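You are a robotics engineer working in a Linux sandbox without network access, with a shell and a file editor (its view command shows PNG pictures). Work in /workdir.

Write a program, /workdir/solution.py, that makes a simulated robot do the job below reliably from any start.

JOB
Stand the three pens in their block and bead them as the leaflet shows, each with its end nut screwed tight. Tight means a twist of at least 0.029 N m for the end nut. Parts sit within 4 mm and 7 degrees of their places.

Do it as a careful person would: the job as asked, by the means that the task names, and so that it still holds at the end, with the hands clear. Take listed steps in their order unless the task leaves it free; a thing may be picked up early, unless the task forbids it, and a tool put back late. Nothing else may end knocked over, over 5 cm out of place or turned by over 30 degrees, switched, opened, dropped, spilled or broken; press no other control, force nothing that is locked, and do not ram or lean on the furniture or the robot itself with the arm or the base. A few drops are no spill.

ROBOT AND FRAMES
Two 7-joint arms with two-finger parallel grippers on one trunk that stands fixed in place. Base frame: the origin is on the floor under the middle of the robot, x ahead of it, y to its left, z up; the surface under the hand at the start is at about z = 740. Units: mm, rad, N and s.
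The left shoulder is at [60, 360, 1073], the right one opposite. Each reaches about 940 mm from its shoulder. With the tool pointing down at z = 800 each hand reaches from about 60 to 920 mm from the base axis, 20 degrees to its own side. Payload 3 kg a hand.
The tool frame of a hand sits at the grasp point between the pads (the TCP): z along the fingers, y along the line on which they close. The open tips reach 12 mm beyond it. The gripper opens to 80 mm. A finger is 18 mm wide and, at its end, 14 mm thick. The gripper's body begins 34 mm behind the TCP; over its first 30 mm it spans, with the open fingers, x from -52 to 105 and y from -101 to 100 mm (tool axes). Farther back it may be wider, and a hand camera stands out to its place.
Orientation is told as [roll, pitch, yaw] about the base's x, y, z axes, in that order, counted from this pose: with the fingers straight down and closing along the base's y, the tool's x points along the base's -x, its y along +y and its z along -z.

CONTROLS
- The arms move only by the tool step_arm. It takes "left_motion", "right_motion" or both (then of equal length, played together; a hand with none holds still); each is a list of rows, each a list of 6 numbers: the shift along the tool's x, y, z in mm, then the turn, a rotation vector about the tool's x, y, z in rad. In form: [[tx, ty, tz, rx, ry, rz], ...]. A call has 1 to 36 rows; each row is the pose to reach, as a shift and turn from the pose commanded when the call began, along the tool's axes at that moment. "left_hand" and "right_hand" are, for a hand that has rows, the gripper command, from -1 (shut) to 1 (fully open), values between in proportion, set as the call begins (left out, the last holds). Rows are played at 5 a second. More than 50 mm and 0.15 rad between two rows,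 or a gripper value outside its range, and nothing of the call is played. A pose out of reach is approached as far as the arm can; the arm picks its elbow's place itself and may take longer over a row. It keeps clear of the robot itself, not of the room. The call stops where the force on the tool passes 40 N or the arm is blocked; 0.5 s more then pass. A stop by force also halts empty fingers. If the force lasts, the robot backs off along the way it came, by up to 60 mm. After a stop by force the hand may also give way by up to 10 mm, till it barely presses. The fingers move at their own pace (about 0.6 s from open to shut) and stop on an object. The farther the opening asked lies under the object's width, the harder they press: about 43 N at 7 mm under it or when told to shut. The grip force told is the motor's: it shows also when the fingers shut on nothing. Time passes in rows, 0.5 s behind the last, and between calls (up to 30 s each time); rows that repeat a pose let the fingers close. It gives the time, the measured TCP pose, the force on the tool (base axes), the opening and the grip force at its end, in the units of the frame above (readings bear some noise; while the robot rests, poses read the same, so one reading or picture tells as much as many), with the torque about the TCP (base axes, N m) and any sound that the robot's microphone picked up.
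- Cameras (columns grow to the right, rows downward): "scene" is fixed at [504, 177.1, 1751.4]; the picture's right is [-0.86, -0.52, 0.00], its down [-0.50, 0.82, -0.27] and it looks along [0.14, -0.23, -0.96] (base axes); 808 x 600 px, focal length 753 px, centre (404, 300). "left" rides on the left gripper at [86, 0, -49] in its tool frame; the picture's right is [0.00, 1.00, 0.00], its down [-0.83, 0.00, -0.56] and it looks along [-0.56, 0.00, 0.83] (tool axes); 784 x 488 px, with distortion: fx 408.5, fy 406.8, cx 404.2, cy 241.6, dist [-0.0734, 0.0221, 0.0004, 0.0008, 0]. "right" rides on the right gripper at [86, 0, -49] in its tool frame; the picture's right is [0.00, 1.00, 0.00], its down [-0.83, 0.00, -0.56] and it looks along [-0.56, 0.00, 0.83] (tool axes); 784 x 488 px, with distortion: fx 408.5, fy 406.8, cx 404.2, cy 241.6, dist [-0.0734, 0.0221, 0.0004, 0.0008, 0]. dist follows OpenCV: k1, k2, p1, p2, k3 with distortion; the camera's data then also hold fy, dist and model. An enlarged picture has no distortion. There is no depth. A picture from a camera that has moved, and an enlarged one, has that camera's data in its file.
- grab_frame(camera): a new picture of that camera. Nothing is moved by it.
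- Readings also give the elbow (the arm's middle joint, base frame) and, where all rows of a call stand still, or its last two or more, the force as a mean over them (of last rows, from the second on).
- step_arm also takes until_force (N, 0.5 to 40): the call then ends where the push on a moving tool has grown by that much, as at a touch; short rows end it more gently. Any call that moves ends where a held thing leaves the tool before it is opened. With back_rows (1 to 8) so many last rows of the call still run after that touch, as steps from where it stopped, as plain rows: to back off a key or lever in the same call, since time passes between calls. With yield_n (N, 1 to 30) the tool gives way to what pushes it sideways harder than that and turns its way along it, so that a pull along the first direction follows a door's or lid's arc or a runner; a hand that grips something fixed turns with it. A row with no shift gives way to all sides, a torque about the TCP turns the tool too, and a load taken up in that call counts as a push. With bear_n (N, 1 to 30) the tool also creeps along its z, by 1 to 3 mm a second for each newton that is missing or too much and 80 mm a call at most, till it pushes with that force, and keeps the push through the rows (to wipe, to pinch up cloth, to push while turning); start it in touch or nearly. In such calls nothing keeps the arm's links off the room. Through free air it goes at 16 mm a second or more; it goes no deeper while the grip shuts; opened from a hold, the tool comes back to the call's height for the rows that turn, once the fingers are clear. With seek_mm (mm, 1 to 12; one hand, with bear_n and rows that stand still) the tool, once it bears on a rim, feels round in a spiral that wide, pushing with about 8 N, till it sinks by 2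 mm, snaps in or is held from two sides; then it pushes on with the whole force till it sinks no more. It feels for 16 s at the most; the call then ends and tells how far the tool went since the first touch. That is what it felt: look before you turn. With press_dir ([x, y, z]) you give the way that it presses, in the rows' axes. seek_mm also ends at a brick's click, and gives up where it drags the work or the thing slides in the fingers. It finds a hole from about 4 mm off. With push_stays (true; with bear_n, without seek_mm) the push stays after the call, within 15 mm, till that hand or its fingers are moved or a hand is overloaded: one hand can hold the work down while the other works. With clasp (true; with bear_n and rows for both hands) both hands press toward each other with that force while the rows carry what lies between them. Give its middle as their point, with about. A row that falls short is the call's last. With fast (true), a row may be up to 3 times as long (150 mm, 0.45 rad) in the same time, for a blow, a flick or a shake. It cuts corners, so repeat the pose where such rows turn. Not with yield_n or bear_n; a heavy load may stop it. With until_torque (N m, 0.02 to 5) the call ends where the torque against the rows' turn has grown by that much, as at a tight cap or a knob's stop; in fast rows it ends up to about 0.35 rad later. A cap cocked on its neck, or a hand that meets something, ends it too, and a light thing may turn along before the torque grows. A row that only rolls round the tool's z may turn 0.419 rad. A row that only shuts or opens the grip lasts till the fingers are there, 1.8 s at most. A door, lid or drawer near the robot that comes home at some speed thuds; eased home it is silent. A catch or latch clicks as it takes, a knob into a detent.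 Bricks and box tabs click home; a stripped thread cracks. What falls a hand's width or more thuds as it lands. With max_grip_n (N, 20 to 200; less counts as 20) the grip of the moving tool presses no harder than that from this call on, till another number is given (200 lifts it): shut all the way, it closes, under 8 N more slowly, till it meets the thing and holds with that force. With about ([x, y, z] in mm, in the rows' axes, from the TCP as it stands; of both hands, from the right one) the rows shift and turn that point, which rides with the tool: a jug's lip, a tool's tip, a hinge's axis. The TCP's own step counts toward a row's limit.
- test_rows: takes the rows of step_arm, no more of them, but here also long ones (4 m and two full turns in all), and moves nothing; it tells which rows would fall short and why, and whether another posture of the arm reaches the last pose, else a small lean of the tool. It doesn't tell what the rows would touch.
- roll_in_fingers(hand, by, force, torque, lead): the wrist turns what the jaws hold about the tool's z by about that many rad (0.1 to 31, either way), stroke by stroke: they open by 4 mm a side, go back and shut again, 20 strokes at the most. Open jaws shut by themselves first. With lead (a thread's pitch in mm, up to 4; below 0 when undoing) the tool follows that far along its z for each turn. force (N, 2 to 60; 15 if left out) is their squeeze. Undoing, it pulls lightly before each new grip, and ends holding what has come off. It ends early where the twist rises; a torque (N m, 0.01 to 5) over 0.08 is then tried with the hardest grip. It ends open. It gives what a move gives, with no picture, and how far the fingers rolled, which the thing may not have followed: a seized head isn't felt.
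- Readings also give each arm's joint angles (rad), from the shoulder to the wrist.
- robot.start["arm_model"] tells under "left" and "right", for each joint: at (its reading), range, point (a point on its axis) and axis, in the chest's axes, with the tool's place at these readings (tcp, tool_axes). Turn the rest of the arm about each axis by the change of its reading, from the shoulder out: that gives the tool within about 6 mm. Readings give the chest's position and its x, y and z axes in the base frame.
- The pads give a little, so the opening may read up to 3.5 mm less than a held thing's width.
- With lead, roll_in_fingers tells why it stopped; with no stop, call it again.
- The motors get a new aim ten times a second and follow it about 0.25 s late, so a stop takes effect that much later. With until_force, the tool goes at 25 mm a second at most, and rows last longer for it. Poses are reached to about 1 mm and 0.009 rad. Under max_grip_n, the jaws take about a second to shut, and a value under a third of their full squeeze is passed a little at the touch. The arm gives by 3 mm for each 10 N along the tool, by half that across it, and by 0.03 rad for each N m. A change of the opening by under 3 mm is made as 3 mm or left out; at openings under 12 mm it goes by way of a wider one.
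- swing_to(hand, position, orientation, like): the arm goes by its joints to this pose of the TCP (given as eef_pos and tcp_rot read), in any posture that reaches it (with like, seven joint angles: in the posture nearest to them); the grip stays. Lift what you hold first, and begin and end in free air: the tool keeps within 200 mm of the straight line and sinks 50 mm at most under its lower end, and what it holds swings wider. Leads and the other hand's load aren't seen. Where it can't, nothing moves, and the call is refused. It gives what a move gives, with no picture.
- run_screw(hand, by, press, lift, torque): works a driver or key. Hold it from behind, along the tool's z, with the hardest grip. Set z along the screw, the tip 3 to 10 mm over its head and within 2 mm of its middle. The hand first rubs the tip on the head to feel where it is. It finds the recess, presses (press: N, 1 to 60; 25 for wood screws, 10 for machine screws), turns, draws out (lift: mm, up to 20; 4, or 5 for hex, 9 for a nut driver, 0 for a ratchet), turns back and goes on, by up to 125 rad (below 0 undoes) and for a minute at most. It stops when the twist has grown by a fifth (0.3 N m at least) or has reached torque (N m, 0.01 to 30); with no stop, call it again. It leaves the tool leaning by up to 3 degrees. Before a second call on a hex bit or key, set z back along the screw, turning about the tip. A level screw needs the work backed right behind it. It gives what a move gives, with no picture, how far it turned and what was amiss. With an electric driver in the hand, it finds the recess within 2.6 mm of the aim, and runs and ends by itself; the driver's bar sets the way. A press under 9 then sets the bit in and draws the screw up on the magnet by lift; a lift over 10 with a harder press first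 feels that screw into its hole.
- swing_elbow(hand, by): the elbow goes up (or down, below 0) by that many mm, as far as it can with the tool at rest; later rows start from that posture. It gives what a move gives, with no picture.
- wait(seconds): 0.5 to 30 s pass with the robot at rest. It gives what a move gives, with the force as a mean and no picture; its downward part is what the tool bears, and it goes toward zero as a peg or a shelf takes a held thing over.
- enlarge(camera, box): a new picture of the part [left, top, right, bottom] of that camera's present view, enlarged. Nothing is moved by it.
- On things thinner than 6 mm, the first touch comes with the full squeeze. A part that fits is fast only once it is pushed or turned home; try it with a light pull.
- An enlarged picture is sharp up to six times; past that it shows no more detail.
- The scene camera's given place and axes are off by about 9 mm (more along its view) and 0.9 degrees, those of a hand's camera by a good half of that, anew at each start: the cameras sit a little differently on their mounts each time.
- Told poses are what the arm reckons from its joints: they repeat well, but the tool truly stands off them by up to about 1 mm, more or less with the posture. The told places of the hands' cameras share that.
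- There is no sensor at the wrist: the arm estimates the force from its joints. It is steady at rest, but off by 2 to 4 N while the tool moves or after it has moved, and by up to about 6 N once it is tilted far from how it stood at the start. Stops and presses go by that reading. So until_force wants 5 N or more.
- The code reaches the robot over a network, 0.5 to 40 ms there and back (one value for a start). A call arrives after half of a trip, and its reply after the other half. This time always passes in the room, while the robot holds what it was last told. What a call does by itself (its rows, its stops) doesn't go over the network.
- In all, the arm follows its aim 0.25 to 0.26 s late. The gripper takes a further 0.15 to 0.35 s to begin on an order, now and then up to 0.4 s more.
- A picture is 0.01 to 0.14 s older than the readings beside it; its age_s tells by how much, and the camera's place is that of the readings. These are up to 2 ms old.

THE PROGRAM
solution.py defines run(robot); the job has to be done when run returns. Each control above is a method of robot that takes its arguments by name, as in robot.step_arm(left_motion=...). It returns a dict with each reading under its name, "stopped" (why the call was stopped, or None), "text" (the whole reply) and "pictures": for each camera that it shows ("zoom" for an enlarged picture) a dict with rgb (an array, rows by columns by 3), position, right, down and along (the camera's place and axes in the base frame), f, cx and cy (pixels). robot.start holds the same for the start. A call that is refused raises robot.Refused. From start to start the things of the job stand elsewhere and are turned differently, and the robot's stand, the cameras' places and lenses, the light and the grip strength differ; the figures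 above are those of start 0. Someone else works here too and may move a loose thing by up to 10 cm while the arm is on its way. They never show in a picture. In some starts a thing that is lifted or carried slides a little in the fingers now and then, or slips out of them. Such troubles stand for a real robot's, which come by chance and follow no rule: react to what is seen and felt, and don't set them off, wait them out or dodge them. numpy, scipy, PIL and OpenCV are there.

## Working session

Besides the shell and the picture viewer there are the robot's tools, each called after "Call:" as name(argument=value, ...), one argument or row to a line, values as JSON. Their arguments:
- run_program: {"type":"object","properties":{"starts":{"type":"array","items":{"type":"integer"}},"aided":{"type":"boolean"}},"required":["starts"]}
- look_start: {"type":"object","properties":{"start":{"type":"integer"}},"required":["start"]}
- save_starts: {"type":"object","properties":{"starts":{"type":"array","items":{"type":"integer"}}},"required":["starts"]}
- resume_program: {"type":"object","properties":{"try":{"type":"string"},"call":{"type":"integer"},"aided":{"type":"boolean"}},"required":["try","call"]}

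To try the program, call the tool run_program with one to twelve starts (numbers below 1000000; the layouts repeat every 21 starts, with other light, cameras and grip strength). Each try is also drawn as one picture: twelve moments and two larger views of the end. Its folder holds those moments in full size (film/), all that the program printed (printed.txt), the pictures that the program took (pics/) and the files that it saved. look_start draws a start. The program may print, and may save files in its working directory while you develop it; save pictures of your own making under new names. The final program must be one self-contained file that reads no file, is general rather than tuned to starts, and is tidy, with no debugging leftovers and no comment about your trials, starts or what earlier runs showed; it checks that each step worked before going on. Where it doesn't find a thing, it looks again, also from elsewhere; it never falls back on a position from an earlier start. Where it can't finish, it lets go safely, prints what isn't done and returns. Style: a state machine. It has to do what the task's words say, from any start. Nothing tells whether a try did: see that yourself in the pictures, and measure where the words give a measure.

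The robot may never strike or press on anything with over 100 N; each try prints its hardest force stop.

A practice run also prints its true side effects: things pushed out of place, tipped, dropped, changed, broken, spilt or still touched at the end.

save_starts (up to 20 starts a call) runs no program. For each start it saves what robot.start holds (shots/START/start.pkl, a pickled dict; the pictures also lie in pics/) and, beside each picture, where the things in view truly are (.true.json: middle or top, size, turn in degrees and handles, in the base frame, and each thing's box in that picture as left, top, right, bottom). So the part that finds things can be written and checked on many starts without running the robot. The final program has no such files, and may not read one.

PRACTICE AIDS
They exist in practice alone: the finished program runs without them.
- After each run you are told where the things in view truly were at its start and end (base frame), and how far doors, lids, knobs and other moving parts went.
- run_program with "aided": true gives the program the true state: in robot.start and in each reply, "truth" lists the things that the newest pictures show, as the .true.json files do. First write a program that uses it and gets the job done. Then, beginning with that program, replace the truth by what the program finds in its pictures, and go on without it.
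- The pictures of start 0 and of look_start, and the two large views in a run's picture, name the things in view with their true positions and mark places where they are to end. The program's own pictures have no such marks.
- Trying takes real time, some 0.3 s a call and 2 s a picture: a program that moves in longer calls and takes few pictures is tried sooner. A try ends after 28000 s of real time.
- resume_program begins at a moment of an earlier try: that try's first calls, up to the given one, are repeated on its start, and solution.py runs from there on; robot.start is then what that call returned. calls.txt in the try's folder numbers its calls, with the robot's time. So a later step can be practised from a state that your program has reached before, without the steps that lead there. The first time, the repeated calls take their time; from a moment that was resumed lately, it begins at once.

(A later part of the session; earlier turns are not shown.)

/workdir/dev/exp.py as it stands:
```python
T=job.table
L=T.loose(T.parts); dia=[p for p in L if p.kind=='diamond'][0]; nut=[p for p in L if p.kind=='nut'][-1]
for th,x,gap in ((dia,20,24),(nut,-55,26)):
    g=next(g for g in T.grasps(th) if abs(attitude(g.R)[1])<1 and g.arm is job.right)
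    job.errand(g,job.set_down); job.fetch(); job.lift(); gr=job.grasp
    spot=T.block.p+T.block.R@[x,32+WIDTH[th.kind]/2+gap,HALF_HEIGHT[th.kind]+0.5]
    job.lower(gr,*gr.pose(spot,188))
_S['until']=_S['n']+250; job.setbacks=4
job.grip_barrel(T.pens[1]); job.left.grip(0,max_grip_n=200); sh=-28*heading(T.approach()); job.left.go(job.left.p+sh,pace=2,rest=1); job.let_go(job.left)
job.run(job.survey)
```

Call:
run_program(
  starts=[160,161,162,163,164,165,166,167,168,169,170,171],
  aided=false,
)

```text
start 160: the program ran to its end; ended at 1514 s after 1109 calls; force stops 0; side effects: none; picture: runs/062_start160/film.png
truly, at the start (base frame, mm): pen block middle [752.0, -101.0, 763.0], turned 7.0 degrees; pink pen middle [713.0, 132.0, 759.0], turned -108.0 degrees; white round bead middle [778.0, -462.0, 750.0], turned 108.0 degrees; red diamond bead middle [827.0, 0.0, 750.0], turned 162.0 degrees; yellow round bead middle [594.0, -167.0, 750.0], turned 98.0 degrees; teal pen middle [697.0, 84.0, 759.0], turned -108.0 degrees; blue barrel bead middle [575.0, -348.0, 750.0], turned -149.0 degrees; white diamond bead middle [663.0, -15.0, 750.0], turned 26.0 degrees; green round bead middle [873.0, -147.0, 750.0], turned -41.0 degrees; black pen middle [728.0, 180.0, 759.0], turned -108.0 degrees; orange round bead middle [647.0, -400.0, 750.0], turned -51.0 degrees; purple barrel bead middle [577.0, -110.0, 750.0], turned -130.0 degrees; pink diamond bead middle [729.0, -314.0, 758.0], turned -72.0 degrees; end nut middle [792.0, -306.0, 756.0], turned -95.0 degrees; end nut middle [797.0, -258.0, 756.0], turned -95.0 degrees; end nut middle [838.0, -358.0, 756.0], turned -95.0 degrees
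truly, at the end (base frame, mm): pen block middle [673.0, -105.0, 763.0], turned -82.0 degrees; pink pen middle [664.0, -36.0, 822.0], turned -94.0 degrees; white round bead middle [664.0, -36.0, 840.0], turned 152.0 degrees; red diamond bead middle [664.0, -36.0, 860.0], turned -170.0 degrees; yellow round bead middle [664.0, -36.0, 880.0], turned 111.0 degrees; teal pen middle [673.0, -104.0, 822.0], turned -70.0 degrees; blue barrel bead middle [674.0, -103.0, 840.0], turned -120.0 degrees; white diamond bead middle [674.0, -103.0, 860.0], turned 50.0 degrees; green round bead middle [674.0, -103.0, 880.0], turned -114.0 degrees; black pen middle [681.0, -175.0, 822.0], turned -94.0 degrees; orange round bead middle [680.0, -175.0, 840.0], turned -34.0 degrees; purple barrel bead middle [680.0, -176.0, 860.0], turned -128.0 degrees; pink diamond bead middle [679.0, -176.0, 880.0], turned -116.0 degrees; end nut middle [674.0, -103.0, 898.0], turned -65.0 degrees; end nut middle [664.0, -36.0, 898.0], turned -105.0 degrees; end nut middle [680.0, -176.0, 898.0], turned -81.0 degrees
The black pen stands.
The teal pen stands.
The pink pen stands.
The white round bead is on the pink pen.
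The blue barrel bead is on the teal pen.
The orange round bead is on the black pen.
The red diamond bead is on the pink pen.
The white diamond bead is on the teal pen.
The purple barrel bead is on the black pen.
The yellow round bead is on the pink pen.
The green round bead is on the teal pen.
The pink diamond bead is on the black pen.
Setback in lift: the steel nut does not sit well in the fingers
The steel nut is on the pink pen.
The steel nut is on the teal pen.
The steel nut is on the black pen.
The nut on the black pen is tight.
The nut on the teal pen is tight.
The nut on the pink pen is tight.
The three pens are beaded and their nuts are tight.

start 161: the program ran to its end; ended at 1279 s after 949 calls; force stops 0; side effects: none; picture: runs/062_start161/film.png
truly, at the start (base frame, mm): pen block middle [741.0, 1.0, 763.0], turned 3.0 degrees; pink pen middle [811.0, 259.0, 759.0], turned -66.0 degrees; white round bead middle [715.0, -366.0, 750.0], turned -31.0 degrees; red diamond bead middle [687.0, -68.0, 750.0], turned 140.0 degrees; yellow round bead middle [637.0, -101.0, 750.0], turned 151.0 degrees; teal pen middle [832.0, 212.0, 759.0], turned -66.0 degrees; blue barrel bead middle [793.0, -286.0, 749.0], turned -174.0 degrees; white diamond bead middle [689.0, -132.0, 750.0], turned 170.0 degrees; green round bead middle [808.0, 80.0, 750.0], turned -87.0 degrees; black pen middle [791.0, 304.0, 759.0], turned -66.0 degrees; orange round bead middle [795.0, -336.0, 750.0], turned -57.0 degrees; purple barrel bead middle [737.0, -149.0, 758.0], turned -108.0 degrees; pink diamond bead middle [762.0, -198.0, 758.0], turned -82.0 degrees; end nut middle [811.0, -191.0, 756.0], turned -82.0 degrees; end nut middle [805.0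, -143.0, 756.0], turned -82.0 degrees; end nut middle [867.0, -232.0, 756.0], turned -82.0 degrees
truly, at the end (base frame, mm): pen block middle [661.0, 50.0, 763.0], turned -82.0 degrees; pink pen middle [650.0, 119.0, 822.0], turned -92.0 degrees; white round bead middle [650.0, 119.0, 840.0], turned 11.0 degrees; red diamond bead middle [650.0, 119.0, 860.0], turned 98.0 degrees; yellow round bead middle [650.0, 119.0, 880.0], turned 172.0 degrees; teal pen middle [662.0, 50.0, 822.0], turned -73.0 degrees; blue barrel bead middle [662.0, 49.0, 840.0], turned -88.0 degrees; white diamond bead middle [662.0, 50.0, 860.0], turned 102.0 degrees; green round bead middle [662.0, 49.0, 880.0], turned 173.0 degrees; black pen middle [672.0, -20.0, 822.0], turned -95.0 degrees; orange round bead middle [672.0, -20.0, 840.0], turned -30.0 degrees; purple barrel bead middle [673.0, -20.0, 860.0], turned -63.0 degrees; pink diamond bead middle [673.0, -21.0, 880.0], turned -68.0 degrees; end nut middle [662.0, 50.0, 898.0], turned -61.0 degrees; end nut middle [650.0, 119.0, 898.0], turned -88.0 degrees; end nut middle [673.0, -21.0, 898.0], turned -61.0 degrees
The black pen stands.
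The teal pen stands.
The pink pen stands.
The white round bead is on the pink pen.
The blue barrel bead is on the teal pen.
The orange round bead is on the black pen.
The red diamond bead is on the pink pen.
The white diamond bead is on the teal pen.
The purple barrel bead is on the black pen.
The yellow round bead is on the pink pen.
The green round bead is on the teal pen.
The pink diamond bead is on the black pen.
The steel nut is on the pink pen.
The steel nut is on the teal pen.
The steel nut is on the black pen.
The nut on the black pen is tight.
The nut on the teal pen is tight.
The nut on the pink pen is tight.
The three pens are beaded and their nuts are tight.

start 162: the program ran to its end; ended at 1379 s after 987 calls; force stops 0; side effects: none; picture: runs/062_start162/film.png
truly, at the start (base frame, mm): pen block middle [766.0, 177.0, 763.0], turned -2.0 degrees; pink pen middle [733.0, 356.0, 759.0], turned -94.0 degrees; white round bead middle [705.0, -211.0, 758.0], turned -77.0 degrees; red diamond bead middle [612.0, -13.0, 750.0], turned -128.0 degrees; yellow round bead middle [589.0, -120.0, 750.0], turned 29.0 degrees; teal pen middle [729.0, 304.0, 759.0], turned -94.0 degrees; blue barrel bead middle [617.0, -290.0, 750.0], turned 174.0 degrees; white diamond bead middle [813.0, 54.0, 750.0], turned 157.0 degrees; green round bead middle [685.0, 49.0, 750.0], turned 174.0 degrees; black pen middle [737.0, 405.0, 759.0], turned -94.0 degrees; orange round bead middle [724.0, -359.0, 750.0], turned 165.0 degrees; purple barrel bead middle [609.0, 148.0, 750.0], turned -34.0 degrees; pink diamond bead middle [621.0, -199.0, 750.0], turned -64.0 degrees; end nut middle [743.0, -218.0, 756.0], turned -90.0 degrees; end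 nut middle [750.0, -163.0, 754.0], turned -139.0 degrees; end nut middle [794.0, -265.0, 756.0], turned -90.0 degrees
truly, at the end (base frame, mm): pen block middle [686.0, 38.0, 763.0], turned -82.0 degrees; pink pen middle [676.0, 107.0, 822.0], turned -74.0 degrees; white round bead middle [677.0, 107.0, 840.0], turned -52.0 degrees; red diamond bead middle [677.0, 107.0, 860.0], turned -103.0 degrees; yellow round bead middle [678.0, 107.0, 880.0], turned 39.0 degrees; teal pen middle [686.0, 37.0, 822.0], turned -70.0 degrees; blue barrel bead middle [687.0, 36.0, 840.0], turned -152.0 degrees; white diamond bead middle [687.0, 36.0, 860.0], turned 159.0 degrees; green round bead middle [687.0, 35.0, 880.0], turned 101.0 degrees; black pen middle [697.0, -32.0, 822.0], turned -94.0 degrees; orange round bead middle [696.0, -33.0, 840.0], turned -173.0 degrees; purple barrel bead middle [697.0, -34.0, 860.0], turned -39.0 degrees; pink diamond bead middle [697.0, -34.0, 880.0], turned -57.0 degrees; end nut middle [688.0, 35.0, 898.0], turned -70.0 degrees; end nut middle [678.0, 107.0, 898.0], turned -119.0 degrees; end nut middle [698.0, -34.0, 898.0], turned -85.0 degrees
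The black pen stands.
The teal pen stands.
The pink pen stands.
The white round bead is on the pink pen.
The blue barrel bead is on the teal pen.
The orange round bead is on the black pen.
The red diamond bead is on the pink pen.
The white diamond bead is on the teal pen.
The purple barrel bead is on the black pen.
The yellow round bead is on the pink pen.
The green round bead is on the teal pen.
The pink diamond bead is on the black pen.
The steel nut is on the pink pen.
The steel nut is on the teal pen.
The steel nut is on the black pen.
The nut on the black pen is tight.
The nut on the teal pen is tight.
The nut on the pink pen is tight.
The three pens are beaded and their nuts are tight.

start 163: the program ran to its end; ended at 1345 s after 1078 calls; force stops 0; side effects: bp green round on the floor; picture: runs/062_start163/film.png
truly, at the start (base frame, mm): pen block middle [655.0, 93.0, 763.0], turned 83.0 degrees; pink pen middle [839.0, 296.0, 759.0], turned -117.0 degrees; white round bead middle [698.0, -264.0, 758.0], turned 58.0 degrees; red diamond bead middle [731.0, 12.0, 750.0], turned -133.0 degrees; yellow round bead middle [795.0, 29.0, 750.0], turned 72.0 degrees; teal pen middle [816.0, 250.0, 759.0], turned -117.0 degrees; blue barrel bead middle [812.0, -328.0, 750.0], turned 35.0 degrees; white diamond bead middle [691.0, -72.0, 750.0], turned 26.0 degrees; green round bead middle [642.0, -104.0, 750.0], turned -50.0 degrees; black pen middle [861.0, 341.0, 759.0], turned -117.0 degrees; orange round bead middle [871.0, -279.0, 750.0], turned -44.0 degrees; purple barrel bead middle [743.0, 71.0, 750.0], turned -170.0 degrees; pink diamond bead middle [601.0, -223.0, 750.0], turned -168.0 degrees; end nut middle [730.0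, -219.0, 756.0], turned -90.0 degrees; end nut middle [730.0, -171.0, 756.0], turned -90.0 degrees; end nut middle [780.0, -267.0, 756.0], turned -90.0 degrees
truly, at the end (base frame, mm): pen block middle [636.0, 51.0, 763.0], turned 82.0 degrees; pink pen middle [626.0, -19.0, 822.0], turned -104.0 degrees; white round bead middle [627.0, -19.0, 840.0], turned 59.0 degrees; red diamond bead middle [626.0, -19.0, 860.0], turned 13.0 degrees; yellow round bead middle [627.0, -19.0, 880.0], turned 128.0 degrees; teal pen middle [636.0, 51.0, 822.0], turned -105.0 degrees; blue barrel bead middle [637.0, 51.0, 840.0], turned 104.0 degrees; white diamond bead middle [636.0, 50.0, 860.0], turned -89.0 degrees; green round bead middle [333.0, 311.0, 10.0], turned -145.0 degrees; black pen middle [646.0, 120.0, 822.0], turned -109.0 degrees; orange round bead middle [646.0, 120.0, 840.0], turned -52.0 degrees; purple barrel bead middle [646.0, 119.0, 860.0], turned -31.0 degrees; pink diamond bead middle [601.0, -223.0, 750.0], turned -168.0 degrees; end nut middle [730.0, -220.0, 756.0], turned -90.0 degrees; end nut middle [730.0, -172.0, 756.0], turned -90.0 degrees; end nut middle [780.0, -268.0, 756.0], turned -90.0 degrees
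The pink pen stands.
The teal pen stands.
The black pen stands.
The white round bead is on the pink pen.
The blue barrel bead is on the teal pen.
The orange round bead is on the black pen.
The red diamond bead is on the pink pen.
The white diamond bead is on the teal pen.
The purple barrel bead is on the black pen.
The yellow round bead is on the pink pen.
Setback in thread: the right arm did not get to [ 643. -105.  935.]: stopped in row 3 (right hand): the held thing left the tool; the commanded pose is now the measured one
Not found: the green round bead
Not found: the green round bead
Not found: the green round bead
Not found: the green round bead
Not found: the green round bead
Not found: the green round bead
Not found: the green round bead
Not found: the green round bead
Not done: the pink pen lacks its steel nut; the teal pen lacks its green round bead, steel nut; the black pen lacks its pink diamond bead, steel nut

start 164: the program ran to its end; ended at 1456 s after 1088 calls; force stops 0; side effects: none; picture: runs/062_start164/film.png
truly, at the start (base frame, mm): pen block middle [740.0, 110.0, 763.0], turned -90.0 degrees; pink pen middle [855.0, 386.0, 759.0], turned -97.0 degrees; white round bead middle [604.0, -207.0, 750.0], turned -80.0 degrees; red diamond bead middle [653.0, 6.0, 750.0], turned 27.0 degrees; yellow round bead middle [576.0, 21.0, 750.0], turned 150.0 degrees; teal pen middle [849.0, 336.0, 759.0], turned -97.0 degrees; blue barrel bead middle [851.0, -242.0, 750.0], turned -22.0 degrees; white diamond bead middle [806.0, 116.0, 750.0], turned 118.0 degrees; green round bead middle [636.0, 143.0, 750.0], turned 157.0 degrees; black pen middle [861.0, 436.0, 759.0], turned -97.0 degrees; orange round bead middle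 [721.0, -248.0, 758.0], turned -19.0 degrees; purple barrel bead middle [676.0, 260.0, 750.0], turned 58.0 degrees; pink diamond bead middle [678.0, -215.0, 758.0], turned 88.0 degrees; end nut middle [725.0, -190.0, 756.0], turned -84.0 degrees; end nut middle [720.0, -142.0, 756.0], turned -84.0 degrees; end nut middle [795.0, -223.0, 754.0], turned 140.0 degrees
truly, at the end (base frame, mm): pen block middle [660.0, 51.0, 763.0], turned -82.0 degrees; pink pen middle [651.0, 119.0, 822.0], turned -92.0 degrees; white round bead middle [651.0, 119.0, 840.0], turned -58.0 degrees; red diamond bead middle [652.0, 119.0, 860.0], turned 107.0 degrees; yellow round bead middle [652.0, 119.0, 880.0], turned -176.0 degrees; teal pen middle [658.0, 50.0, 822.0], turned -71.0 degrees; blue barrel bead middle [658.0, 50.0, 840.0], turned 16.0 degrees; white diamond bead middle [657.0, 51.0, 860.0], turned 79.0 degrees; green round bead middle [656.0, 51.0, 880.0], turned 136.0 degrees; black pen middle [671.0, -20.0, 822.0], turned -94.0 degrees; orange round bead middle [672.0, -20.0, 840.0], turned -4.0 degrees; purple barrel bead middle [672.0, -21.0, 860.0], turned 74.0 degrees; pink diamond bead middle [672.0, -22.0, 880.0], turned 42.0 degrees; end nut middle [656.0, 50.0, 898.0], turned -61.0 degrees; end nut middle [652.0, 118.0, 898.0], turned -125.0 degrees; end nut middle [673.0, -21.0, 898.0], turned -117.0 degrees
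The black pen stands.
The teal pen stands.
The pink pen stands.
The white round bead is on the pink pen.
The blue barrel bead is on the teal pen.
The orange round bead is on the black pen.
The red diamond bead is on the pink pen.
The white diamond bead is on the teal pen.
The purple barrel bead is on the black pen.
The yellow round bead is on the pink pen.
Setback in fetch: the green round bead is not where it was
The green round bead is on the teal pen.
The pink diamond bead is on the black pen.
The steel nut is on the pink pen.
The steel nut is on the teal pen.
The steel nut is on the black pen.
The nut on the black pen is tight.
The nut on the teal pen is tight.
The nut on the pink pen is tight.
The three pens are beaded and their nuts are tight.

start 165: the program ran to its end; ended at 1449 s after 1029 calls; force stops 0; side effects: none; picture: runs/062_start165/film.png
truly, at the start (base frame, mm): pen block middle [727.0, 195.0, 763.0], turned -86.0 degrees; pink pen middle [751.0, 451.0, 759.0], turned -82.0 degrees; white round bead middle [663.0, -157.0, 758.0], turned 34.0 degrees; red diamond bead middle [835.0, 25.0, 750.0], turned 168.0 degrees; yellow round bead middle [606.0, 128.0, 750.0], turned 106.0 degrees; teal pen middle [758.0, 400.0, 759.0], turned -82.0 degrees; blue barrel bead middle [785.0, -266.0, 750.0], turned 146.0 degrees; white diamond bead middle [769.0, 49.0, 750.0], turned 11.0 degrees; green round bead middle [857.0, 120.0, 750.0], turned -79.0 degrees; black pen middle [744.0, 501.0, 759.0], turned -82.0 degrees; orange round bead middle [845.0, -129.0, 750.0], turned -80.0 degrees; purple barrel bead middle [816.0, 101.0, 750.0], turned 78.0 degrees; pink diamond bead middle [614.0, -107.0, 750.0], turned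 -78.0 degrees; end nut middle [730.0, -119.0, 756.0], turned -90.0 degrees; end nut middle [730.0, -71.0, 756.0], turned -90.0 degrees; end nut middle [797.0, -165.0, 754.0], turned -28.0 degrees
truly, at the end (base frame, mm): pen block middle [624.0, 50.0, 763.0], turned -98.0 degrees; pink pen middle [634.0, 118.0, 822.0], turned -108.0 degrees; white round bead middle [634.0, 118.0, 840.0], turned 40.0 degrees; red diamond bead middle [634.0, 117.0, 860.0], turned -130.0 degrees; yellow round bead middle [634.0, 117.0, 880.0], turned 123.0 degrees; teal pen middle [626.0, 51.0, 822.0], turned -88.0 degrees; blue barrel bead middle [626.0, 51.0, 840.0], turned -168.0 degrees; white diamond bead middle [627.0, 51.0, 860.0], turned 152.0 degrees; green round bead middle [628.0, 51.0, 880.0], turned -91.0 degrees; black pen middle [615.0, -21.0, 822.0], turned -105.0 degrees; orange round bead middle [615.0, -21.0, 840.0], turned -81.0 degrees; purple barrel bead middle [615.0, -22.0, 860.0], turned -18.0 degrees; pink diamond bead middle [615.0, -23.0, 880.0], turned -93.0 degrees; end nut middle [628.0, 51.0, 898.0], turned -65.0 degrees; end nut middle [634.0, 117.0, 898.0], turned -112.0 degrees; end nut middle [615.0, -22.0, 898.0], turned -63.0 degrees
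The black pen stands.
The teal pen stands.
The pink pen stands.
Setback in fetch: the white round bead is not where it was
The white round bead is on the pink pen.
The blue barrel bead is on the teal pen.
The orange round bead is on the black pen.
The red diamond bead is on the pink pen.
The white diamond bead is on the teal pen.
The purple barrel bead is on the black pen.
The yellow round bead is on the pink pen.
The green round bead is on the teal pen.
The pink diamond bead is on the black pen.
The steel nut is on the pink pen.
The steel nut is on the teal pen.
The steel nut is on the black pen.
The nut on the black pen is tight.
The nut on the teal pen is tight.
The nut on the pink pen is tight.
The three pens are beaded and their nuts are tight.

start 166: the program ran to its end; ended at 1407 s after 1022 calls; force stops 0; side effects: none; picture: runs/062_start166/film.png
truly, at the start (base frame, mm): pen block middle [719.0, 156.0, 763.0], turned -163.0 degrees; pink pen middle [759.0, 332.0, 759.0], turned -99.0 degrees; white round bead middle [604.0, -259.0, 750.0], turned 109.0 degrees; red diamond bead middle [784.0, 57.0, 750.0], turned -130.0 degrees; yellow round bead middle [784.0, -148.0, 758.0], turned 3.0 degrees; teal pen middle [751.0, 281.0, 759.0], turned -99.0 degrees; blue barrel bead middle [839.0, -322.0, 750.0], turned 147.0 degrees; white diamond bead middle [641.0, 20.0, 750.0], turned 61.0 degrees; green round bead middle [714.0, -6.0, 750.0], turned 78.0 degrees; black pen middle [767.0, 381.0, 759.0], turned -99.0 degrees; orange round bead middle [878.0, -153.0, 750.0], turned 134.0 degrees; purple barrel bead middle [765.0, -55.0, 750.0], turned 6.0 degrees; pink diamond bead middle [582.0, -195.0, 750.0], turned 148.0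 degrees; end nut middle [730.0, -219.0, 756.0], turned -90.0 degrees; end nut middle [730.0, -171.0, 756.0], turned -90.0 degrees; end nut middle [780.0, -267.0, 756.0], turned -90.0 degrees
truly, at the end (base frame, mm): pen block middle [623.0, 25.0, 763.0], turned -82.0 degrees; pink pen middle [615.0, 94.0, 822.0], turned -70.0 degrees; white round bead middle [615.0, 94.0, 840.0], turned -137.0 degrees; red diamond bead middle [616.0, 94.0, 860.0], turned 0.0 degrees; yellow round bead middle [616.0, 94.0, 880.0], turned -33.0 degrees; teal pen middle [625.0, 26.0, 822.0], turned -71.0 degrees; blue barrel bead middle [625.0, 26.0, 840.0], turned -178.0 degrees; white diamond bead middle [626.0, 27.0, 860.0], turned -73.0 degrees; green round bead middle [627.0, 27.0, 880.0], turned -66.0 degrees; black pen middle [634.0, -45.0, 822.0], turned -94.0 degrees; orange round bead middle [634.0, -44.0, 840.0], turned -81.0 degrees; purple barrel bead middle [635.0, -45.0, 860.0], turned -133.0 degrees; pink diamond bead middle [635.0, -45.0, 880.0], turned 126.0 degrees; end nut middle [627.0, 26.0, 898.0], turned -68.0 degrees; end nut middle [616.0, 94.0, 898.0], turned -98.0 degrees; end nut middle [636.0, -46.0, 898.0], turned -55.0 degrees
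The black pen stands.
The teal pen stands.
The pink pen stands.
The white round bead is on the pink pen.
The blue barrel bead is on the teal pen.
The orange round bead is on the black pen.
Setback in fetch: the red diamond bead is not where it was
The red diamond bead is on the pink pen.
The white diamond bead is on the teal pen.
The purple barrel bead is on the black pen.
The yellow round bead is on the pink pen.
The green round bead is on the teal pen.
The pink diamond bead is on the black pen.
The steel nut is on the pink pen.
The steel nut is on the teal pen.
The steel nut is on the black pen.
The nut on the black pen is tight.
The nut on the teal pen is tight.
The nut on the pink pen is tight.
The three pens are beaded and their nuts are tight.

start 167: the program ran to its end; ended at 1368 s after 981 calls; force stops 0; side effects: none; picture: runs/062_start167/film.png
truly, at the start (base frame, mm): pen block middle [675.0, 125.0, 763.0], turned 142.0 degrees; pink pen middle [831.0, 312.0, 759.0], turned -89.0 degrees; white round bead middle [586.0, -286.0, 750.0], turned -22.0 degrees; red diamond bead middle [646.0, -49.0, 750.0], turned 126.0 degrees; yellow round bead middle [803.0, -134.0, 758.0], turned 69.0 degrees; teal pen middle [833.0, 261.0, 759.0], turned -89.0 degrees; blue barrel bead middle [869.0, -236.0, 750.0], turned 163.0 degrees; white diamond bead middle [711.0, -98.0, 758.0], turned -142.0 degrees; green round bead middle [814.0, -36.0, 750.0], turned -118.0 degrees; black pen middle [830.0, 362.0, 759.0], turned -89.0 degrees; orange round bead middle [687.0, -361.0, 750.0], turned -3.0 degrees; purple barrel bead middle [808.0, 77.0, 750.0], turned -59.0 degrees; pink diamond bead middle [641.0, -232.0, 750.0], turned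 -115.0 degrees; end nut middle [730.0, -219.0, 756.0], turned -90.0 degrees; end nut middle [730.0, -171.0, 756.0], turned -90.0 degrees; end nut middle [780.0, -267.0, 756.0], turned -90.0 degrees
truly, at the end (base frame, mm): pen block middle [650.0, 49.0, 763.0], turned 98.0 degrees; pink pen middle [660.0, -19.0, 822.0], turned -97.0 degrees; white round bead middle [660.0, -18.0, 840.0], turned -21.0 degrees; red diamond bead middle [660.0, -18.0, 860.0], turned 127.0 degrees; yellow round bead middle [660.0, -17.0, 880.0], turned 100.0 degrees; teal pen middle [650.0, 48.0, 822.0], turned -71.0 degrees; blue barrel bead middle [649.0, 48.0, 840.0], turned -146.0 degrees; white diamond bead middle [649.0, 48.0, 860.0], turned 162.0 degrees; green round bead middle [649.0, 48.0, 880.0], turned 143.0 degrees; black pen middle [640.0, 118.0, 822.0], turned -96.0 degrees; orange round bead middle [640.0, 117.0, 840.0], turned 41.0 degrees; purple barrel bead middle [641.0, 118.0, 860.0], turned -20.0 degrees; pink diamond bead middle [641.0, 117.0, 880.0], turned -45.0 degrees; end nut middle [650.0, 48.0, 898.0], turned -65.0 degrees; end nut middle [660.0, -17.0, 898.0], turned -102.0 degrees; end nut middle [641.0, 117.0, 898.0], turned -47.0 degrees
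The pink pen stands.
The teal pen stands.
The black pen stands.
The white round bead is on the pink pen.
The blue barrel bead is on the teal pen.
The orange round bead is on the black pen.
The red diamond bead is on the pink pen.
The white diamond bead is on the teal pen.
The purple barrel bead is on the black pen.
The yellow round bead is on the pink pen.
The green round bead is on the teal pen.
The pink diamond bead is on the black pen.
The steel nut is on the pink pen.
The steel nut is on the teal pen.
The steel nut is on the black pen.
The nut on the pink pen is tight.
The nut on the teal pen is tight.
The nut on the black pen is tight.
The three pens are beaded and their nuts are tight.

start 168: the program ran to its end; ended at 1485 s after 1082 calls; force stops 0; side effects: none; picture: runs/062_start168/film.png
truly, at the start (base frame, mm): pen block middle [709.0, 71.0, 763.0], turned 20.0 degrees; pink pen middle [728.0, 247.0, 759.0], turned -84.0 degrees; white round bead middle [741.0, -403.0, 750.0], turned 113.0 degrees; red diamond bead middle [597.0, -187.0, 750.0], turned -127.0 degrees; yellow round bead middle [657.0, -129.0, 750.0], turned 132.0 degrees; teal pen middle [734.0, 196.0, 759.0], turned -84.0 degrees; blue barrel bead middle [642.0, -338.0, 750.0], turned -41.0 degrees; white diamond bead middle [592.0, -61.0, 750.0], turned 68.0 degrees; green round bead middle [720.0, -39.0, 750.0], turned 43.0 degrees; black pen middle [723.0, 297.0, 759.0], turned -84.0 degrees; orange round bead middle [913.0, -250.0, 750.0], turned -35.0 degrees; purple barrel bead middle [770.0, -60.0, 750.0], turned -160.0 degrees; pink diamond bead middle [625.0, -281.0, 750.0], turned 180.0 degrees; end nut middle [787.0, -274.0, 756.0],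 turned -94.0 degrees; end nut middle [791.0, -226.0, 756.0], turned -94.0 degrees; end nut middle [834.0, -341.0, 754.0], turned 91.0 degrees
truly, at the end (base frame, mm): pen block middle [647.0, 51.0, 763.0], turned 105.0 degrees; pink pen middle [664.0, -18.0, 822.0], turned -63.0 degrees; white round bead middle [665.0, -19.0, 840.0], turned 164.0 degrees; red diamond bead middle [664.0, -19.0, 860.0], turned -91.0 degrees; yellow round bead middle [664.0, -19.0, 880.0], turned 107.0 degrees; teal pen middle [647.0, 51.0, 822.0], turned -64.0 degrees; blue barrel bead middle [647.0, 51.0, 840.0], turned 11.0 degrees; white diamond bead middle [648.0, 50.0, 860.0], turned 61.0 degrees; green round bead middle [648.0, 51.0, 880.0], turned -72.0 degrees; black pen middle [628.0, 120.0, 822.0], turned 88.0 degrees; orange round bead middle [629.0, 120.0, 840.0], turned -79.0 degrees; purple barrel bead middle [629.0, 120.0, 860.0], turned 104.0 degrees; pink diamond bead middle [628.0, 120.0, 880.0], turned -154.0 degrees; end nut middle [648.0, 51.0, 898.0], turned -61.0 degrees; end nut middle [664.0, -20.0, 898.0], turned -71.0 degrees; end nut middle [628.0, 120.0, 898.0], turned -90.0 degrees
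The pink pen stands.
The teal pen stands.
Setback in insert: the black pen is not between the fingers
Setback in lift: the black pen does not sit well in the fingers
The black pen stands.
The white round bead is on the pink pen.
The blue barrel bead is on the teal pen.
The orange round bead is on the black pen.
The red diamond bead is on the pink pen.
The white diamond bead is on the teal pen.
The purple barrel bead is on the black pen.
The yellow round bead is on the pink pen.
The green round bead is on the teal pen.
The pink diamond bead is on the black pen.
The steel nut is on the pink pen.
The steel nut is on the teal pen.
The steel nut is on the black pen.
The nut on the pink pen is tight.
The nut on the teal pen is tight.
The nut on the black pen is tight.
The three pens are beaded and their nuts are tight.

start 169: the program ran to its end; ended at 5029 s after 3911 calls; force stops 0; side effects: bp black nut on the floor; picture: runs/062_start169/film.png
truly, at the start (base frame, mm): pen block middle [734.0, 130.0, 763.0], turned -179.0 degrees; pink pen middle [664.0, 297.0, 759.0], turned -89.0 degrees; white round bead middle [620.0, -401.0, 750.0], turned 119.0 degrees; red diamond bead middle [712.0, -132.0, 758.0], turned -160.0 degrees; yellow round bead middle [785.0, -16.0, 750.0], turned 64.0 degrees; teal pen middle [666.0, 245.0, 759.0], turned -89.0 degrees; blue barrel bead middle [599.0, -266.0, 759.0], turned -86.0 degrees; white diamond bead middle [651.0, 46.0, 750.0], turned 147.0 degrees; green round bead middle [806.0, -68.0, 750.0], turned 139.0 degrees; black pen middle [663.0, 347.0, 759.0], turned -89.0 degrees; orange round bead middle [837.0, -379.0, 750.0], turned -173.0 degrees; purple barrel bead middle [828.0,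 -136.0, 750.0], turned 33.0 degrees; pink diamond bead middle [606.0, -220.0, 758.0], turned -103.0 degrees; end nut middle [654.0, -231.0, 756.0], turned -103.0 degrees; end nut middle [693.0, -197.0, 754.0], turned -130.0 degrees; end nut middle [692.0, -289.0, 756.0], turned -103.0 degrees
truly, at the end (base frame, mm): pen block middle [642.0, 51.0, 763.0], turned -90.0 degrees; pink pen middle [643.0, 119.0, 822.0], turned -94.0 degrees; red diamond bead middle [642.0, 118.0, 860.0], turned -79.0 degrees; yellow round bead middle [642.0, 117.0, 880.0], turned 13.0 degrees; teal pen middle [641.0, 51.0, 822.0], turned -101.0 degrees; white diamond bead middle [639.0, 50.0, 860.0], turned -16.0 degrees; green round bead middle [639.0, 50.0, 880.0], turned 130.0 degrees; black pen middle [643.0, -20.0, 822.0], turned 78.0 degrees; orange round bead middle [645.0, -20.0, 840.0], turned -143.0 degrees; purple barrel bead middle [645.0, -19.0, 860.0], turned 44.0 degrees; pink diamond bead middle [646.0, -20.0, 880.0], turned -90.0 degrees; end nut middle [638.0, 50.0, 901.0], turned -87.0 degrees; end nut middle [643.0, 117.0, 901.0], turned -66.0 degrees; end nut middle [170.0, -17.0, 7.0], turned -121.0 degrees; pen rest middle [637.0, 296.0, 749.0], turned 2.0 degrees; bead board middle [656.0, -208.0, 748.0], turned -107.0 degrees
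Setback in insert: the black pen is not between the fingers
The teal pen stands.
The pink pen stands.
The black pen stands.
The white round bead is on the pink pen.
The blue barrel bead is on the teal pen.
The orange round bead is on the black pen.
The red diamond bead is on the pink pen.
The white diamond bead is on the teal pen.
The purple barrel bead is on the black pen.
The yellow round bead is on the pink pen.
The green round bead is on the teal pen.
The pink diamond bead is on the black pen.
The steel nut is on the pink pen.
The steel nut is on the teal pen.
Setback in thread: the steel nut does not show on the black pen
Not found: the steel nut
Not found: the steel nut
Setback in fetch: the steel nut is not where it was
Not found: the steel nut
Not found: the steel nut
Setback in fetch: the steel nut is not where it was
Not found: the steel nut
Not found: the steel nut
Not found: the steel nut
Not found: the steel nut
Not found: the steel nut
Not found: the steel nut
Setback in fetch: the fingers did not get hold of the steel nut
Not found: the steel nut
Not found: the steel nut
Setback in fetch: the steel nut is not where it was
Not found: the steel nut
Not found: the steel nut
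Not found: the steel nut
Not found: the steel nut
Not found: the steel nut
Not found: the steel nut
Setback in fetch: the steel nut is not where it was
Not found: the steel nut
Not found: the steel nut
Setback in fetch: the steel nut is not where it was
Not found: the steel nut
Not found: the steel nut
Not found: the steel nut
Not found: the steel nut
Not found: the steel nut
Not found: the steel nut
Not found: the steel nut
Not found: the steel nut
Not done: the pink pen has a loose nut; the teal pen has a loose nut; the black pen lacks its steel nut

start 170: the program ran to its end; ended at 1469 s after 1033 calls; force stops 0; side effects: none; picture: runs/062_start170/film.png
truly, at the start (base frame, mm): pen block middle [740.0, 60.0, 763.0], turned -90.0 degrees; pink pen middle [716.0, 352.0, 759.0], turned -85.0 degrees; white round bead middle [616.0, -182.0, 750.0], turned -64.0 degrees; red diamond bead middle [640.0, -121.0, 750.0], turned -36.0 degrees; yellow round bead middle [842.0, -4.0, 750.0], turned -24.0 degrees; teal pen middle [720.0, 301.0, 759.0], turned -85.0 degrees; blue barrel bead middle [787.0, -376.0, 750.0], turned -138.0 degrees; white diamond bead middle [827.0, -75.0, 750.0], turned 94.0 degrees; green round bead middle [660.0, -35.0, 750.0], turned 77.0 degrees; black pen middle [712.0, 401.0, 759.0], turned -85.0 degrees; orange round bead middle [832.0, -399.0, 750.0], turned 154.0 degrees; purple barrel bead middle [601.0, -21.0, 750.0], turned -171.0 degrees; pink diamond bead middle [706.0, -240.0, 758.0], turned -88.0 degrees; end nut middle [756.0, -238.0, 756.0], turned -88.0 degrees; end nut middle [754.0, -190.0, 756.0], turned -88.0 degrees; end nut middle [800.0, -270.0, 754.0], turned -89.0 degrees
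truly, at the end (base frame, mm): pen block middle [683.0, 25.0, 763.0], turned -82.0 degrees; pink pen middle [673.0, 94.0, 822.0], turned -72.0 degrees; white round bead middle [674.0, 94.0, 840.0], turned -73.0 degrees; red diamond bead middle [674.0, 94.0, 860.0], turned -16.0 degrees; yellow round bead middle [675.0, 93.0, 880.0], turned 45.0 degrees; teal pen middle [684.0, 24.0, 822.0], turned -71.0 degrees; blue barrel bead middle [684.0, 24.0, 840.0], turned -104.0 degrees; white diamond bead middle [685.0, 23.0, 860.0], turned 108.0 degrees; green round bead middle [685.0, 23.0, 880.0], turned 110.0 degrees; black pen middle [692.0, -45.0, 822.0], turned -92.0 degrees; orange round bead middle [692.0, -45.0, 840.0], turned 178.0 degrees; purple barrel bead middle [692.0, -46.0, 860.0], turned -162.0 degrees; pink diamond bead middle [691.0, -46.0, 880.0], turned -65.0 degrees; end nut middle [674.0, 93.0, 898.0], turned -94.0 degrees; end nut middle [691.0, -46.0, 898.0], turned -74.0 degrees; end nut middle [686.0, 23.0, 898.0], turned 26.0 degrees
Setback in fetch: the steel nut is not where it was
The black pen stands.
The teal pen stands.
The pink pen stands.
The white round bead is on the pink pen.
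The blue barrel bead is on the teal pen.
The orange round bead is on the black pen.
The red diamond bead is on the pink pen.
The white diamond bead is on the teal pen.
The purple barrel bead is on the black pen.
The yellow round bead is on the pink pen.
The green round bead is on the teal pen.
The pink diamond bead is on the black pen.
The steel nut is on the pink pen.
The steel nut is on the teal pen.
The steel nut is on the black pen.
The nut on the black pen is tight.
The nut on the teal pen is tight.
The nut on the pink pen is tight.
The three pens are beaded and their nuts are tight.

start 171: the program ran to its end; ended at 1799 s after 1308 calls; force stops 0; side effects: none; picture: runs/062_start171/film.png
truly, at the start (base frame, mm): pen block middle [747.0, 192.0, 763.0], turned 1.0 degrees; pink pen middle [848.0, 367.0, 759.0], turned -105.0 degrees; white round bead middle [600.0, -300.0, 750.0], turned 164.0 degrees; red diamond bead middle [849.0, 96.0, 750.0], turned 42.0 degrees; yellow round bead middle [789.0, 118.0, 750.0], turned -93.0 degrees; teal pen middle [835.0, 317.0, 759.0], turned -105.0 degrees; blue barrel bead middle [747.0, -288.0, 750.0], turned -35.0 degrees; white diamond bead middle [719.0, 82.0, 750.0], turned 144.0 degrees; green round bead middle [663.0, 34.0, 750.0], turned 23.0 degrees; black pen middle [861.0, 415.0, 759.0], turned -105.0 degrees; orange round bead middle [811.0, -273.0, 750.0], turned -52.0 degrees; purple barrel bead middle [835.0, 263.0, 750.0], turned 16.0 degrees; pink diamond bead middle [689.0, -148.0, 758.0], turned -85.0 degrees; end nut middle [739.0, -144.0, 756.0], turned -85.0 degrees; end nut middle [735.0, -96.0, 756.0], turned -85.0 degrees; end nut middle [762.0, -249.0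, 746.0], turned -82.0 degrees
truly, at the end (base frame, mm): pen block middle [614.0, -9.0, 763.0], turned -82.0 degrees; pink pen middle [605.0, 61.0, 822.0], turned -91.0 degrees; white round bead middle [606.0, 60.0, 840.0], turned -159.0 degrees; red diamond bead middle [607.0, 60.0, 860.0], turned 29.0 degrees; yellow round bead middle [608.0, 61.0, 880.0], turned -106.0 degrees; teal pen middle [616.0, -9.0, 822.0], turned -93.0 degrees; blue barrel bead middle [616.0, -9.0, 840.0], turned -2.0 degrees; white diamond bead middle [617.0, -9.0, 860.0], turned 108.0 degrees; green round bead middle [618.0, -9.0, 880.0], turned 154.0 degrees; black pen middle [625.0, -77.0, 822.0], turned -93.0 degrees; orange round bead middle [626.0, -77.0, 840.0], turned -25.0 degrees; purple barrel bead middle [626.0, -77.0, 860.0], turned 40.0 degrees; pink diamond bead middle [627.0, -76.0, 880.0], turned 167.0 degrees; end nut middle [627.0, -76.0, 898.0], turned -68.0 degrees; end nut middle [608.0, 61.0, 898.0], turned -73.0 degrees; end nut middle [619.0, -8.0, 898.0], turned -14.0 degrees
Setback in fetch: the steel nut is not where it was
The black pen stands.
The teal pen stands.
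The pink pen stands.
The white round bead is on the pink pen.
The blue barrel bead is on the teal pen.
The orange round bead is on the black pen.
The red diamond bead is on the pink pen.
The white diamond bead is on the teal pen.
The purple barrel bead is on the black pen.
Setback in thread: the yellow round bead does not go onto the rod
The yellow round bead is on the pink pen.
Setback in fetch: the green round bead is not where it was
Setback in thread: the green round bead does not go onto the rod
The green round bead is on the teal pen.
The pink diamond bead is on the black pen.
The steel nut is on the pink pen.
The steel nut is on the teal pen.
The steel nut is on the black pen.
The nut on the black pen is tight.
The nut on the teal pen is tight.
The nut on the pink pen is tight.
The three pens are beaded and their nuts are tight.
```

```bash
cd /workdir; ls runs/062_start163 runs/062_start163/film | head -40; ls runs/062_start163/pics | wc -l; grep -n "left the tool" runs/062_start163/calls.txt; head -c 1500 runs/062_start163/calls.txt; cat dev/z_dev.py
```

```text
runs/062_start163:
calls.txt
film
film.png
pics
printed.txt
solution.py

runs/062_start163/film:
00_0s.png
01_47s.png
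02_86s.png
03_142s.png
04_221s.png
05_307s.png
06_476s.png
07_621s.png
08_766s.png
09_941s.png
10_1099s.png
11_1345s.png
588
1 2.4 s step_arm
2 4.3 s step_arm
3 4.3 s enlarge
4 6.1 s step_arm
5 6.1 s enlarge
6 7.8 s step_arm
7 7.8 s enlarge
8 11.0 s swing_to
9 11.9 s step_arm
10 13.6 s step_arm
11 13.7 s enlarge
12 15.4 s step_arm
13 15.4 s enlarge
14 17.3 s step_arm
15 17.4 s enlarge
16 22.1 s step_arm
17 22.1 s enlarge
18 24.2 s step_arm
19 24.2 s enlarge
20 25.2 s step_arm
21 27.2 s swing_to
22 28.5 s step_arm
23 29.4 s step_arm
24 29.5 s enlarge
25 30.2 s step_arm
26 31.4 s step_arm
27 34.0 s swing_to
28 35.6 s step_arm
29 35.6 s enlarge
30 36.6 s step_arm
31 37.7 s step_arm
32 39.9 s swing_to
33 41.2 s step_arm
34 41.2 s enlarge
35 42.0 s step_arm
36 43.1 s step_arm
37 46.8 s swing_to
38 48.1 s step_arm
39 48.1 s enlarge
40 48.9 s step_arm
41 51.0 s step_arm
42 52.0 s step_arm
43 52.0 s enlarge
44 52.8 s step_arm
45 53.9 s step_arm
46 55.9 s swing_to
47 57.2 s step_arm
48 57.3 s enlarge
49 58.0 s step_arm
50 59.2 s step_arm
51 65.6 s swing_to
52 67.0 s step_arm
53 67.0 s enlarge
54 68.3 s step_arm
55 69.4 s step_arm
56 72.9 s swing_to
57 73.9 s step_arm
58 77.6 s step_arm
59 77.6 s enlarge
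60 79.7 s step_arm
61 79.7 s enlarge
62 80.9 s step_arm
63 82.5 s swing_to
64 84.0 s step_arm
65 84.0 s enlarge
66 85.7 s step_arm
67 86.9 s step_arm
68 89.1 s swing_to
69 91.1 s step_arm
70 91.2 s enlarge
71 91.9 s step_arm
72 93.1 s step_arm
73 96.7 s swing_to
74 98.0 s step_arm
75 98.1 s enlarge
76 98.8 s step_arm
77 100.8 s step_arm
78 101.7 s step_arm
79 101.7 s enlarge
80 102.5 s step_arm
81 103.6 s st

# ======================= development harness (not part of the final program)
import pickle as _pk, time as _time, traceback as _tb
np.set_printoptions(precision=1, suppress=True, linewidth=200)
_LOG = open('dev_log.txt', 'w'); _S = dict(t=0.0, n=0, truth={}, pics=[])
def _log(*a):
    print(f"[{_S['n']} {_S['t']:.0f}s]", *a, file=_LOG); _LOG.flush()
class _Robot:
    def __init__(s, r): s.r = r; s.start = r.start; s.Refused = r.Refused
    def __getattr__(s, k):
        f = getattr(s.r, k)
        def call(**kw):
            _S['n'] += 1
            try: r = f(**kw)
            except s.Refused as e: _log('  REFUSED', k, e, np.array(kw.get('position', 0))); raise
            _S['t'] = r.get('time', _S['t']); _S['text'] = r['text']
            for l in r['text'].split('\n'):
                if 'out of reach' in l or 'slid' in l or 'slip' in l: _log('  NOTE', l[:220])
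            if r.get('stopped'): _log('  STOP', k, str(r['stopped']).replace('the force on the tool changed by as much as was asked; the commanded pose now lies on the row', 'until_force')[:150].split("'s line")[0], np.array(r['left_eef_pos' if 'left_motion' in kw else 'right_eef_pos']))
            for l in r['text'].split('\n'):
                if 'sound' in l.lower() or 'heard' in l.lower(): _log('  SOUND', l[:150])
            if 'seek_mm' in kw: _log('  seek', [l for l in r['text'].split('\n') if not l.startswith(('left_', 'right_', 'chest', 'time'))], np.array(r['left_eef_pos']))
            if _S.get('verbose') and k == 'step_arm': _log('  at', *[np.array(r[a + b]) for a in ('left', 'right') for b in ('_eef_pos', '_ft_force')])
            if kw.get('max_grip_n'): _log('  grip', r[('left' if 'left_motion' in kw else 'right') + '_gripper_width']) if kw['max_grip_n'] > 20 else 0
            if k == 'roll_in_fingers': _log('  roll', r.get('fingers rolled'), r.get('strokes'), np.array(r['right_eef_pos']))
            if r.get('truth'): _S['truth'] = r['truth']
            return r
        return call
def _near(p):
    T = _S['truth']
    if not T: return ''
    t = min(T, key=lambda t: norm(np.subtract(t['centre'], p)))
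    return f"| {t['name']} err {p - t['centre']} tilt {t['tilt']}"
_locate, _recognise, _fit, _look = locate, recognise, fit, Arm.look
def locate(shape, views, p, *a):
    q, R, g = _locate(shape, views, p, *a); m = q + R @ shape.middle
    _log('  locate', len(views), m, 'moved', q - p, 'axis', (R[:, 2] * 100), 'agree %.2f' % g, _near(m)); return q, R, g
def recognise(kind, views, p):
    q, R, g = _recognise(kind, views, p)
    _log('  recognise', kind, q, 'moved', q - p, 'axis', R[:, 2] * 100, 'agree %.2f' % g, _near(q)); return q, R, g
def fit(shape, views, p, R, *a, **k):
    q, Q, g = _fit(shape, views, p, R, *a, **k)
    if shape in (SHAPES['block'], SHAPES['board'], SHAPES['cradle']): _log('  fit', len(views), q, 'moved', q - p, 'az %.1f share %.2f' % (azimuth_of(Q[:, 0]), g), views[0].arm.mount * [1, 1, 1, 1e3, 1e3, 1e3, 1e3] if k else '')
    return q, Q, g
_ba = Job.agreement_of
def _ba2(self, thing, arm):
    g = _ba(self, thing, arm); _log('  %s %.2f' % (thing.kind, g)); return g
Job.agreement_of = _ba2
def _look2(self, *a):
    v = _look(self, *a); _S['pics'].append(dict(n=_S['n'], side=self.side, p=v.p, R=v.R, told=v.told, f=v.told_f, centre=v.centre, opening=v.opening, mount=self.mount.copy(), gains=self.gains.copy())); return v
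Arm.look = _look2
_move = Arm.move
def _move2(self, p, R=None, *a, **k):
    p0 = self.p; s = _move(self, p, R, *a, **k)
    if not s and norm(self.p - p) > 3: _log('  off', self.side, p, 'by', self.p - p, 'way', p - p0, k, 'q4 %.2f' % self.joints[3], [l for l in _S['text'].split('\n') if l.startswith(self.side + '_ft_force')])
    return s
Arm.move = _move2
import os as _os, gzip as _gz
class _P(_pk.Pickler):
    def persistent_id(s, o):
        if isinstance(o, type) and globals().get(o.__name__) is o and o.__name__ in ('Job', 'Arm', 'Table', 'Thing', 'Part', 'Pen', 'Grasp'): return o.__name__
        if isinstance(o, _Robot): return 'robot'
        if isinstance(o, View): return 'view'
class _U(_pk.Unpickler):
    def persistent_load(s, k): return _S['robot'] if k == 'robot' else None if k == 'view' else globals()[k]
def _dump(job, name):
    _os.makedirs('states', exist_ok=True)
    st = job.robot.start; small = {k: st[k] for k in ('arm_model', 'chest position')}
    small['pictures'] = {k: dict(v, rgb=np.zeros(v['rgb'].shape[:2] + (0,))) for k, v in st['pictures'].items()}
    with _gz.open('states/%d_%s.pkl' % (_S['n'], name), 'wb', 1) as fh: _P(fh).dump((job, small))
def _wrap(name):
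    f = getattr(Job, name)
    def g(self):
        if name not in ('find_fixtures', 'find_pens', 'find_parts', 'calibrate'): _dump(self, name)
        t0 = _time.process_time(); gr = self.grasp
        if _S.get('until') and _S['n'] > _S['until']: raise RuntimeError('enough')
        _log(name, f"{gr.thing} {gr.arm.side} {gr.p} {np.array(attitude(gr.R))} off {gr.offset}" if name in ('fetch', 'thread', 'insert', 'set_down') else '')
        try: return f(self)
        except (Setback, self.robot.Refused) as e: _log('SETBACK', str(e)[:200]); raise
        finally:
            if _time.process_time() - t0 > 8: _log('  cpu %.0f' % (_time.process_time() - t0))
            if _time.process_time() > 1200: raise RuntimeError('too slow')
            _pk.dump(_S['pics'], open('pics.pkl', 'wb'))
            if name == 'find_parts':
                T = self.table
                _pk.dump(dict(things=[(t.p, t.R, t.placed) for t in [T.block, T.board, T.cradle] + T.pens + T.parts], inside=T.inside, leaflet=T.leaflet), open('table%d.pkl' % self.setbacks, 'wb'))
    g.__name__ = name; setattr(Job, name, g)
for _n in 'survey find_fixtures calibrate find_pens find_parts choose prise fetch lift set_down insert thread drag_block draw_block hold_pen tighten check_all recover finish'.split(): _wrap(_n)
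def _resume(robot, path):
    _S['robot'] = rb = _Robot(robot); job, small = _U(_gz.open(path)).load()
    rb.start = dict(robot.start); rb.start.update(small); base = _os.path.basename(path)[:-4].split('_', 1)
    for a in job.arms: a.read(robot.start)
    _S['n'] = int(base[0]); job.setbacks = MOST_SETBACKS - 2
    fresh = Job(rb)
    for g in (job.grasp, job.left.load, job.right.load):
        if g and not hasattr(g, 'width'): g.width = WIDTH[g.thing.kind]
    for t in [job.table.block] + job.table.pens + job.table.parts: vars(t).setdefault('fumbles', 0); vars(t).setdefault('leeway', 0); vars(t).setdefault('stuck', False)
    for new, old in ((fresh, job), (fresh.table, job.table), (fresh.left, job.left), (fresh.right, job.right)):
        for k, v in vars(new).items():
            if not hasattr(old, k): setattr(old, k, v)
    return job, getattr(job, base[1])
def run(robot):
    try:
        if robot.start['time'] < 1: job = Job(_Robot(robot)); job.run(job.survey)
        else:
            w = open('/workdir/dev/resume.txt').read().split() + ['0']
            job, state = _resume(robot, w[0])
            if w[1] == 'exp': exec(open('/workdir/dev/exp.py').read(), dict(globals(), job=job))
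            else: _S['until'] = int(w[1]); job.run(state)
    except Exception: _log(_tb.format_exc()); print(_tb.format_exc()[-150:])
```

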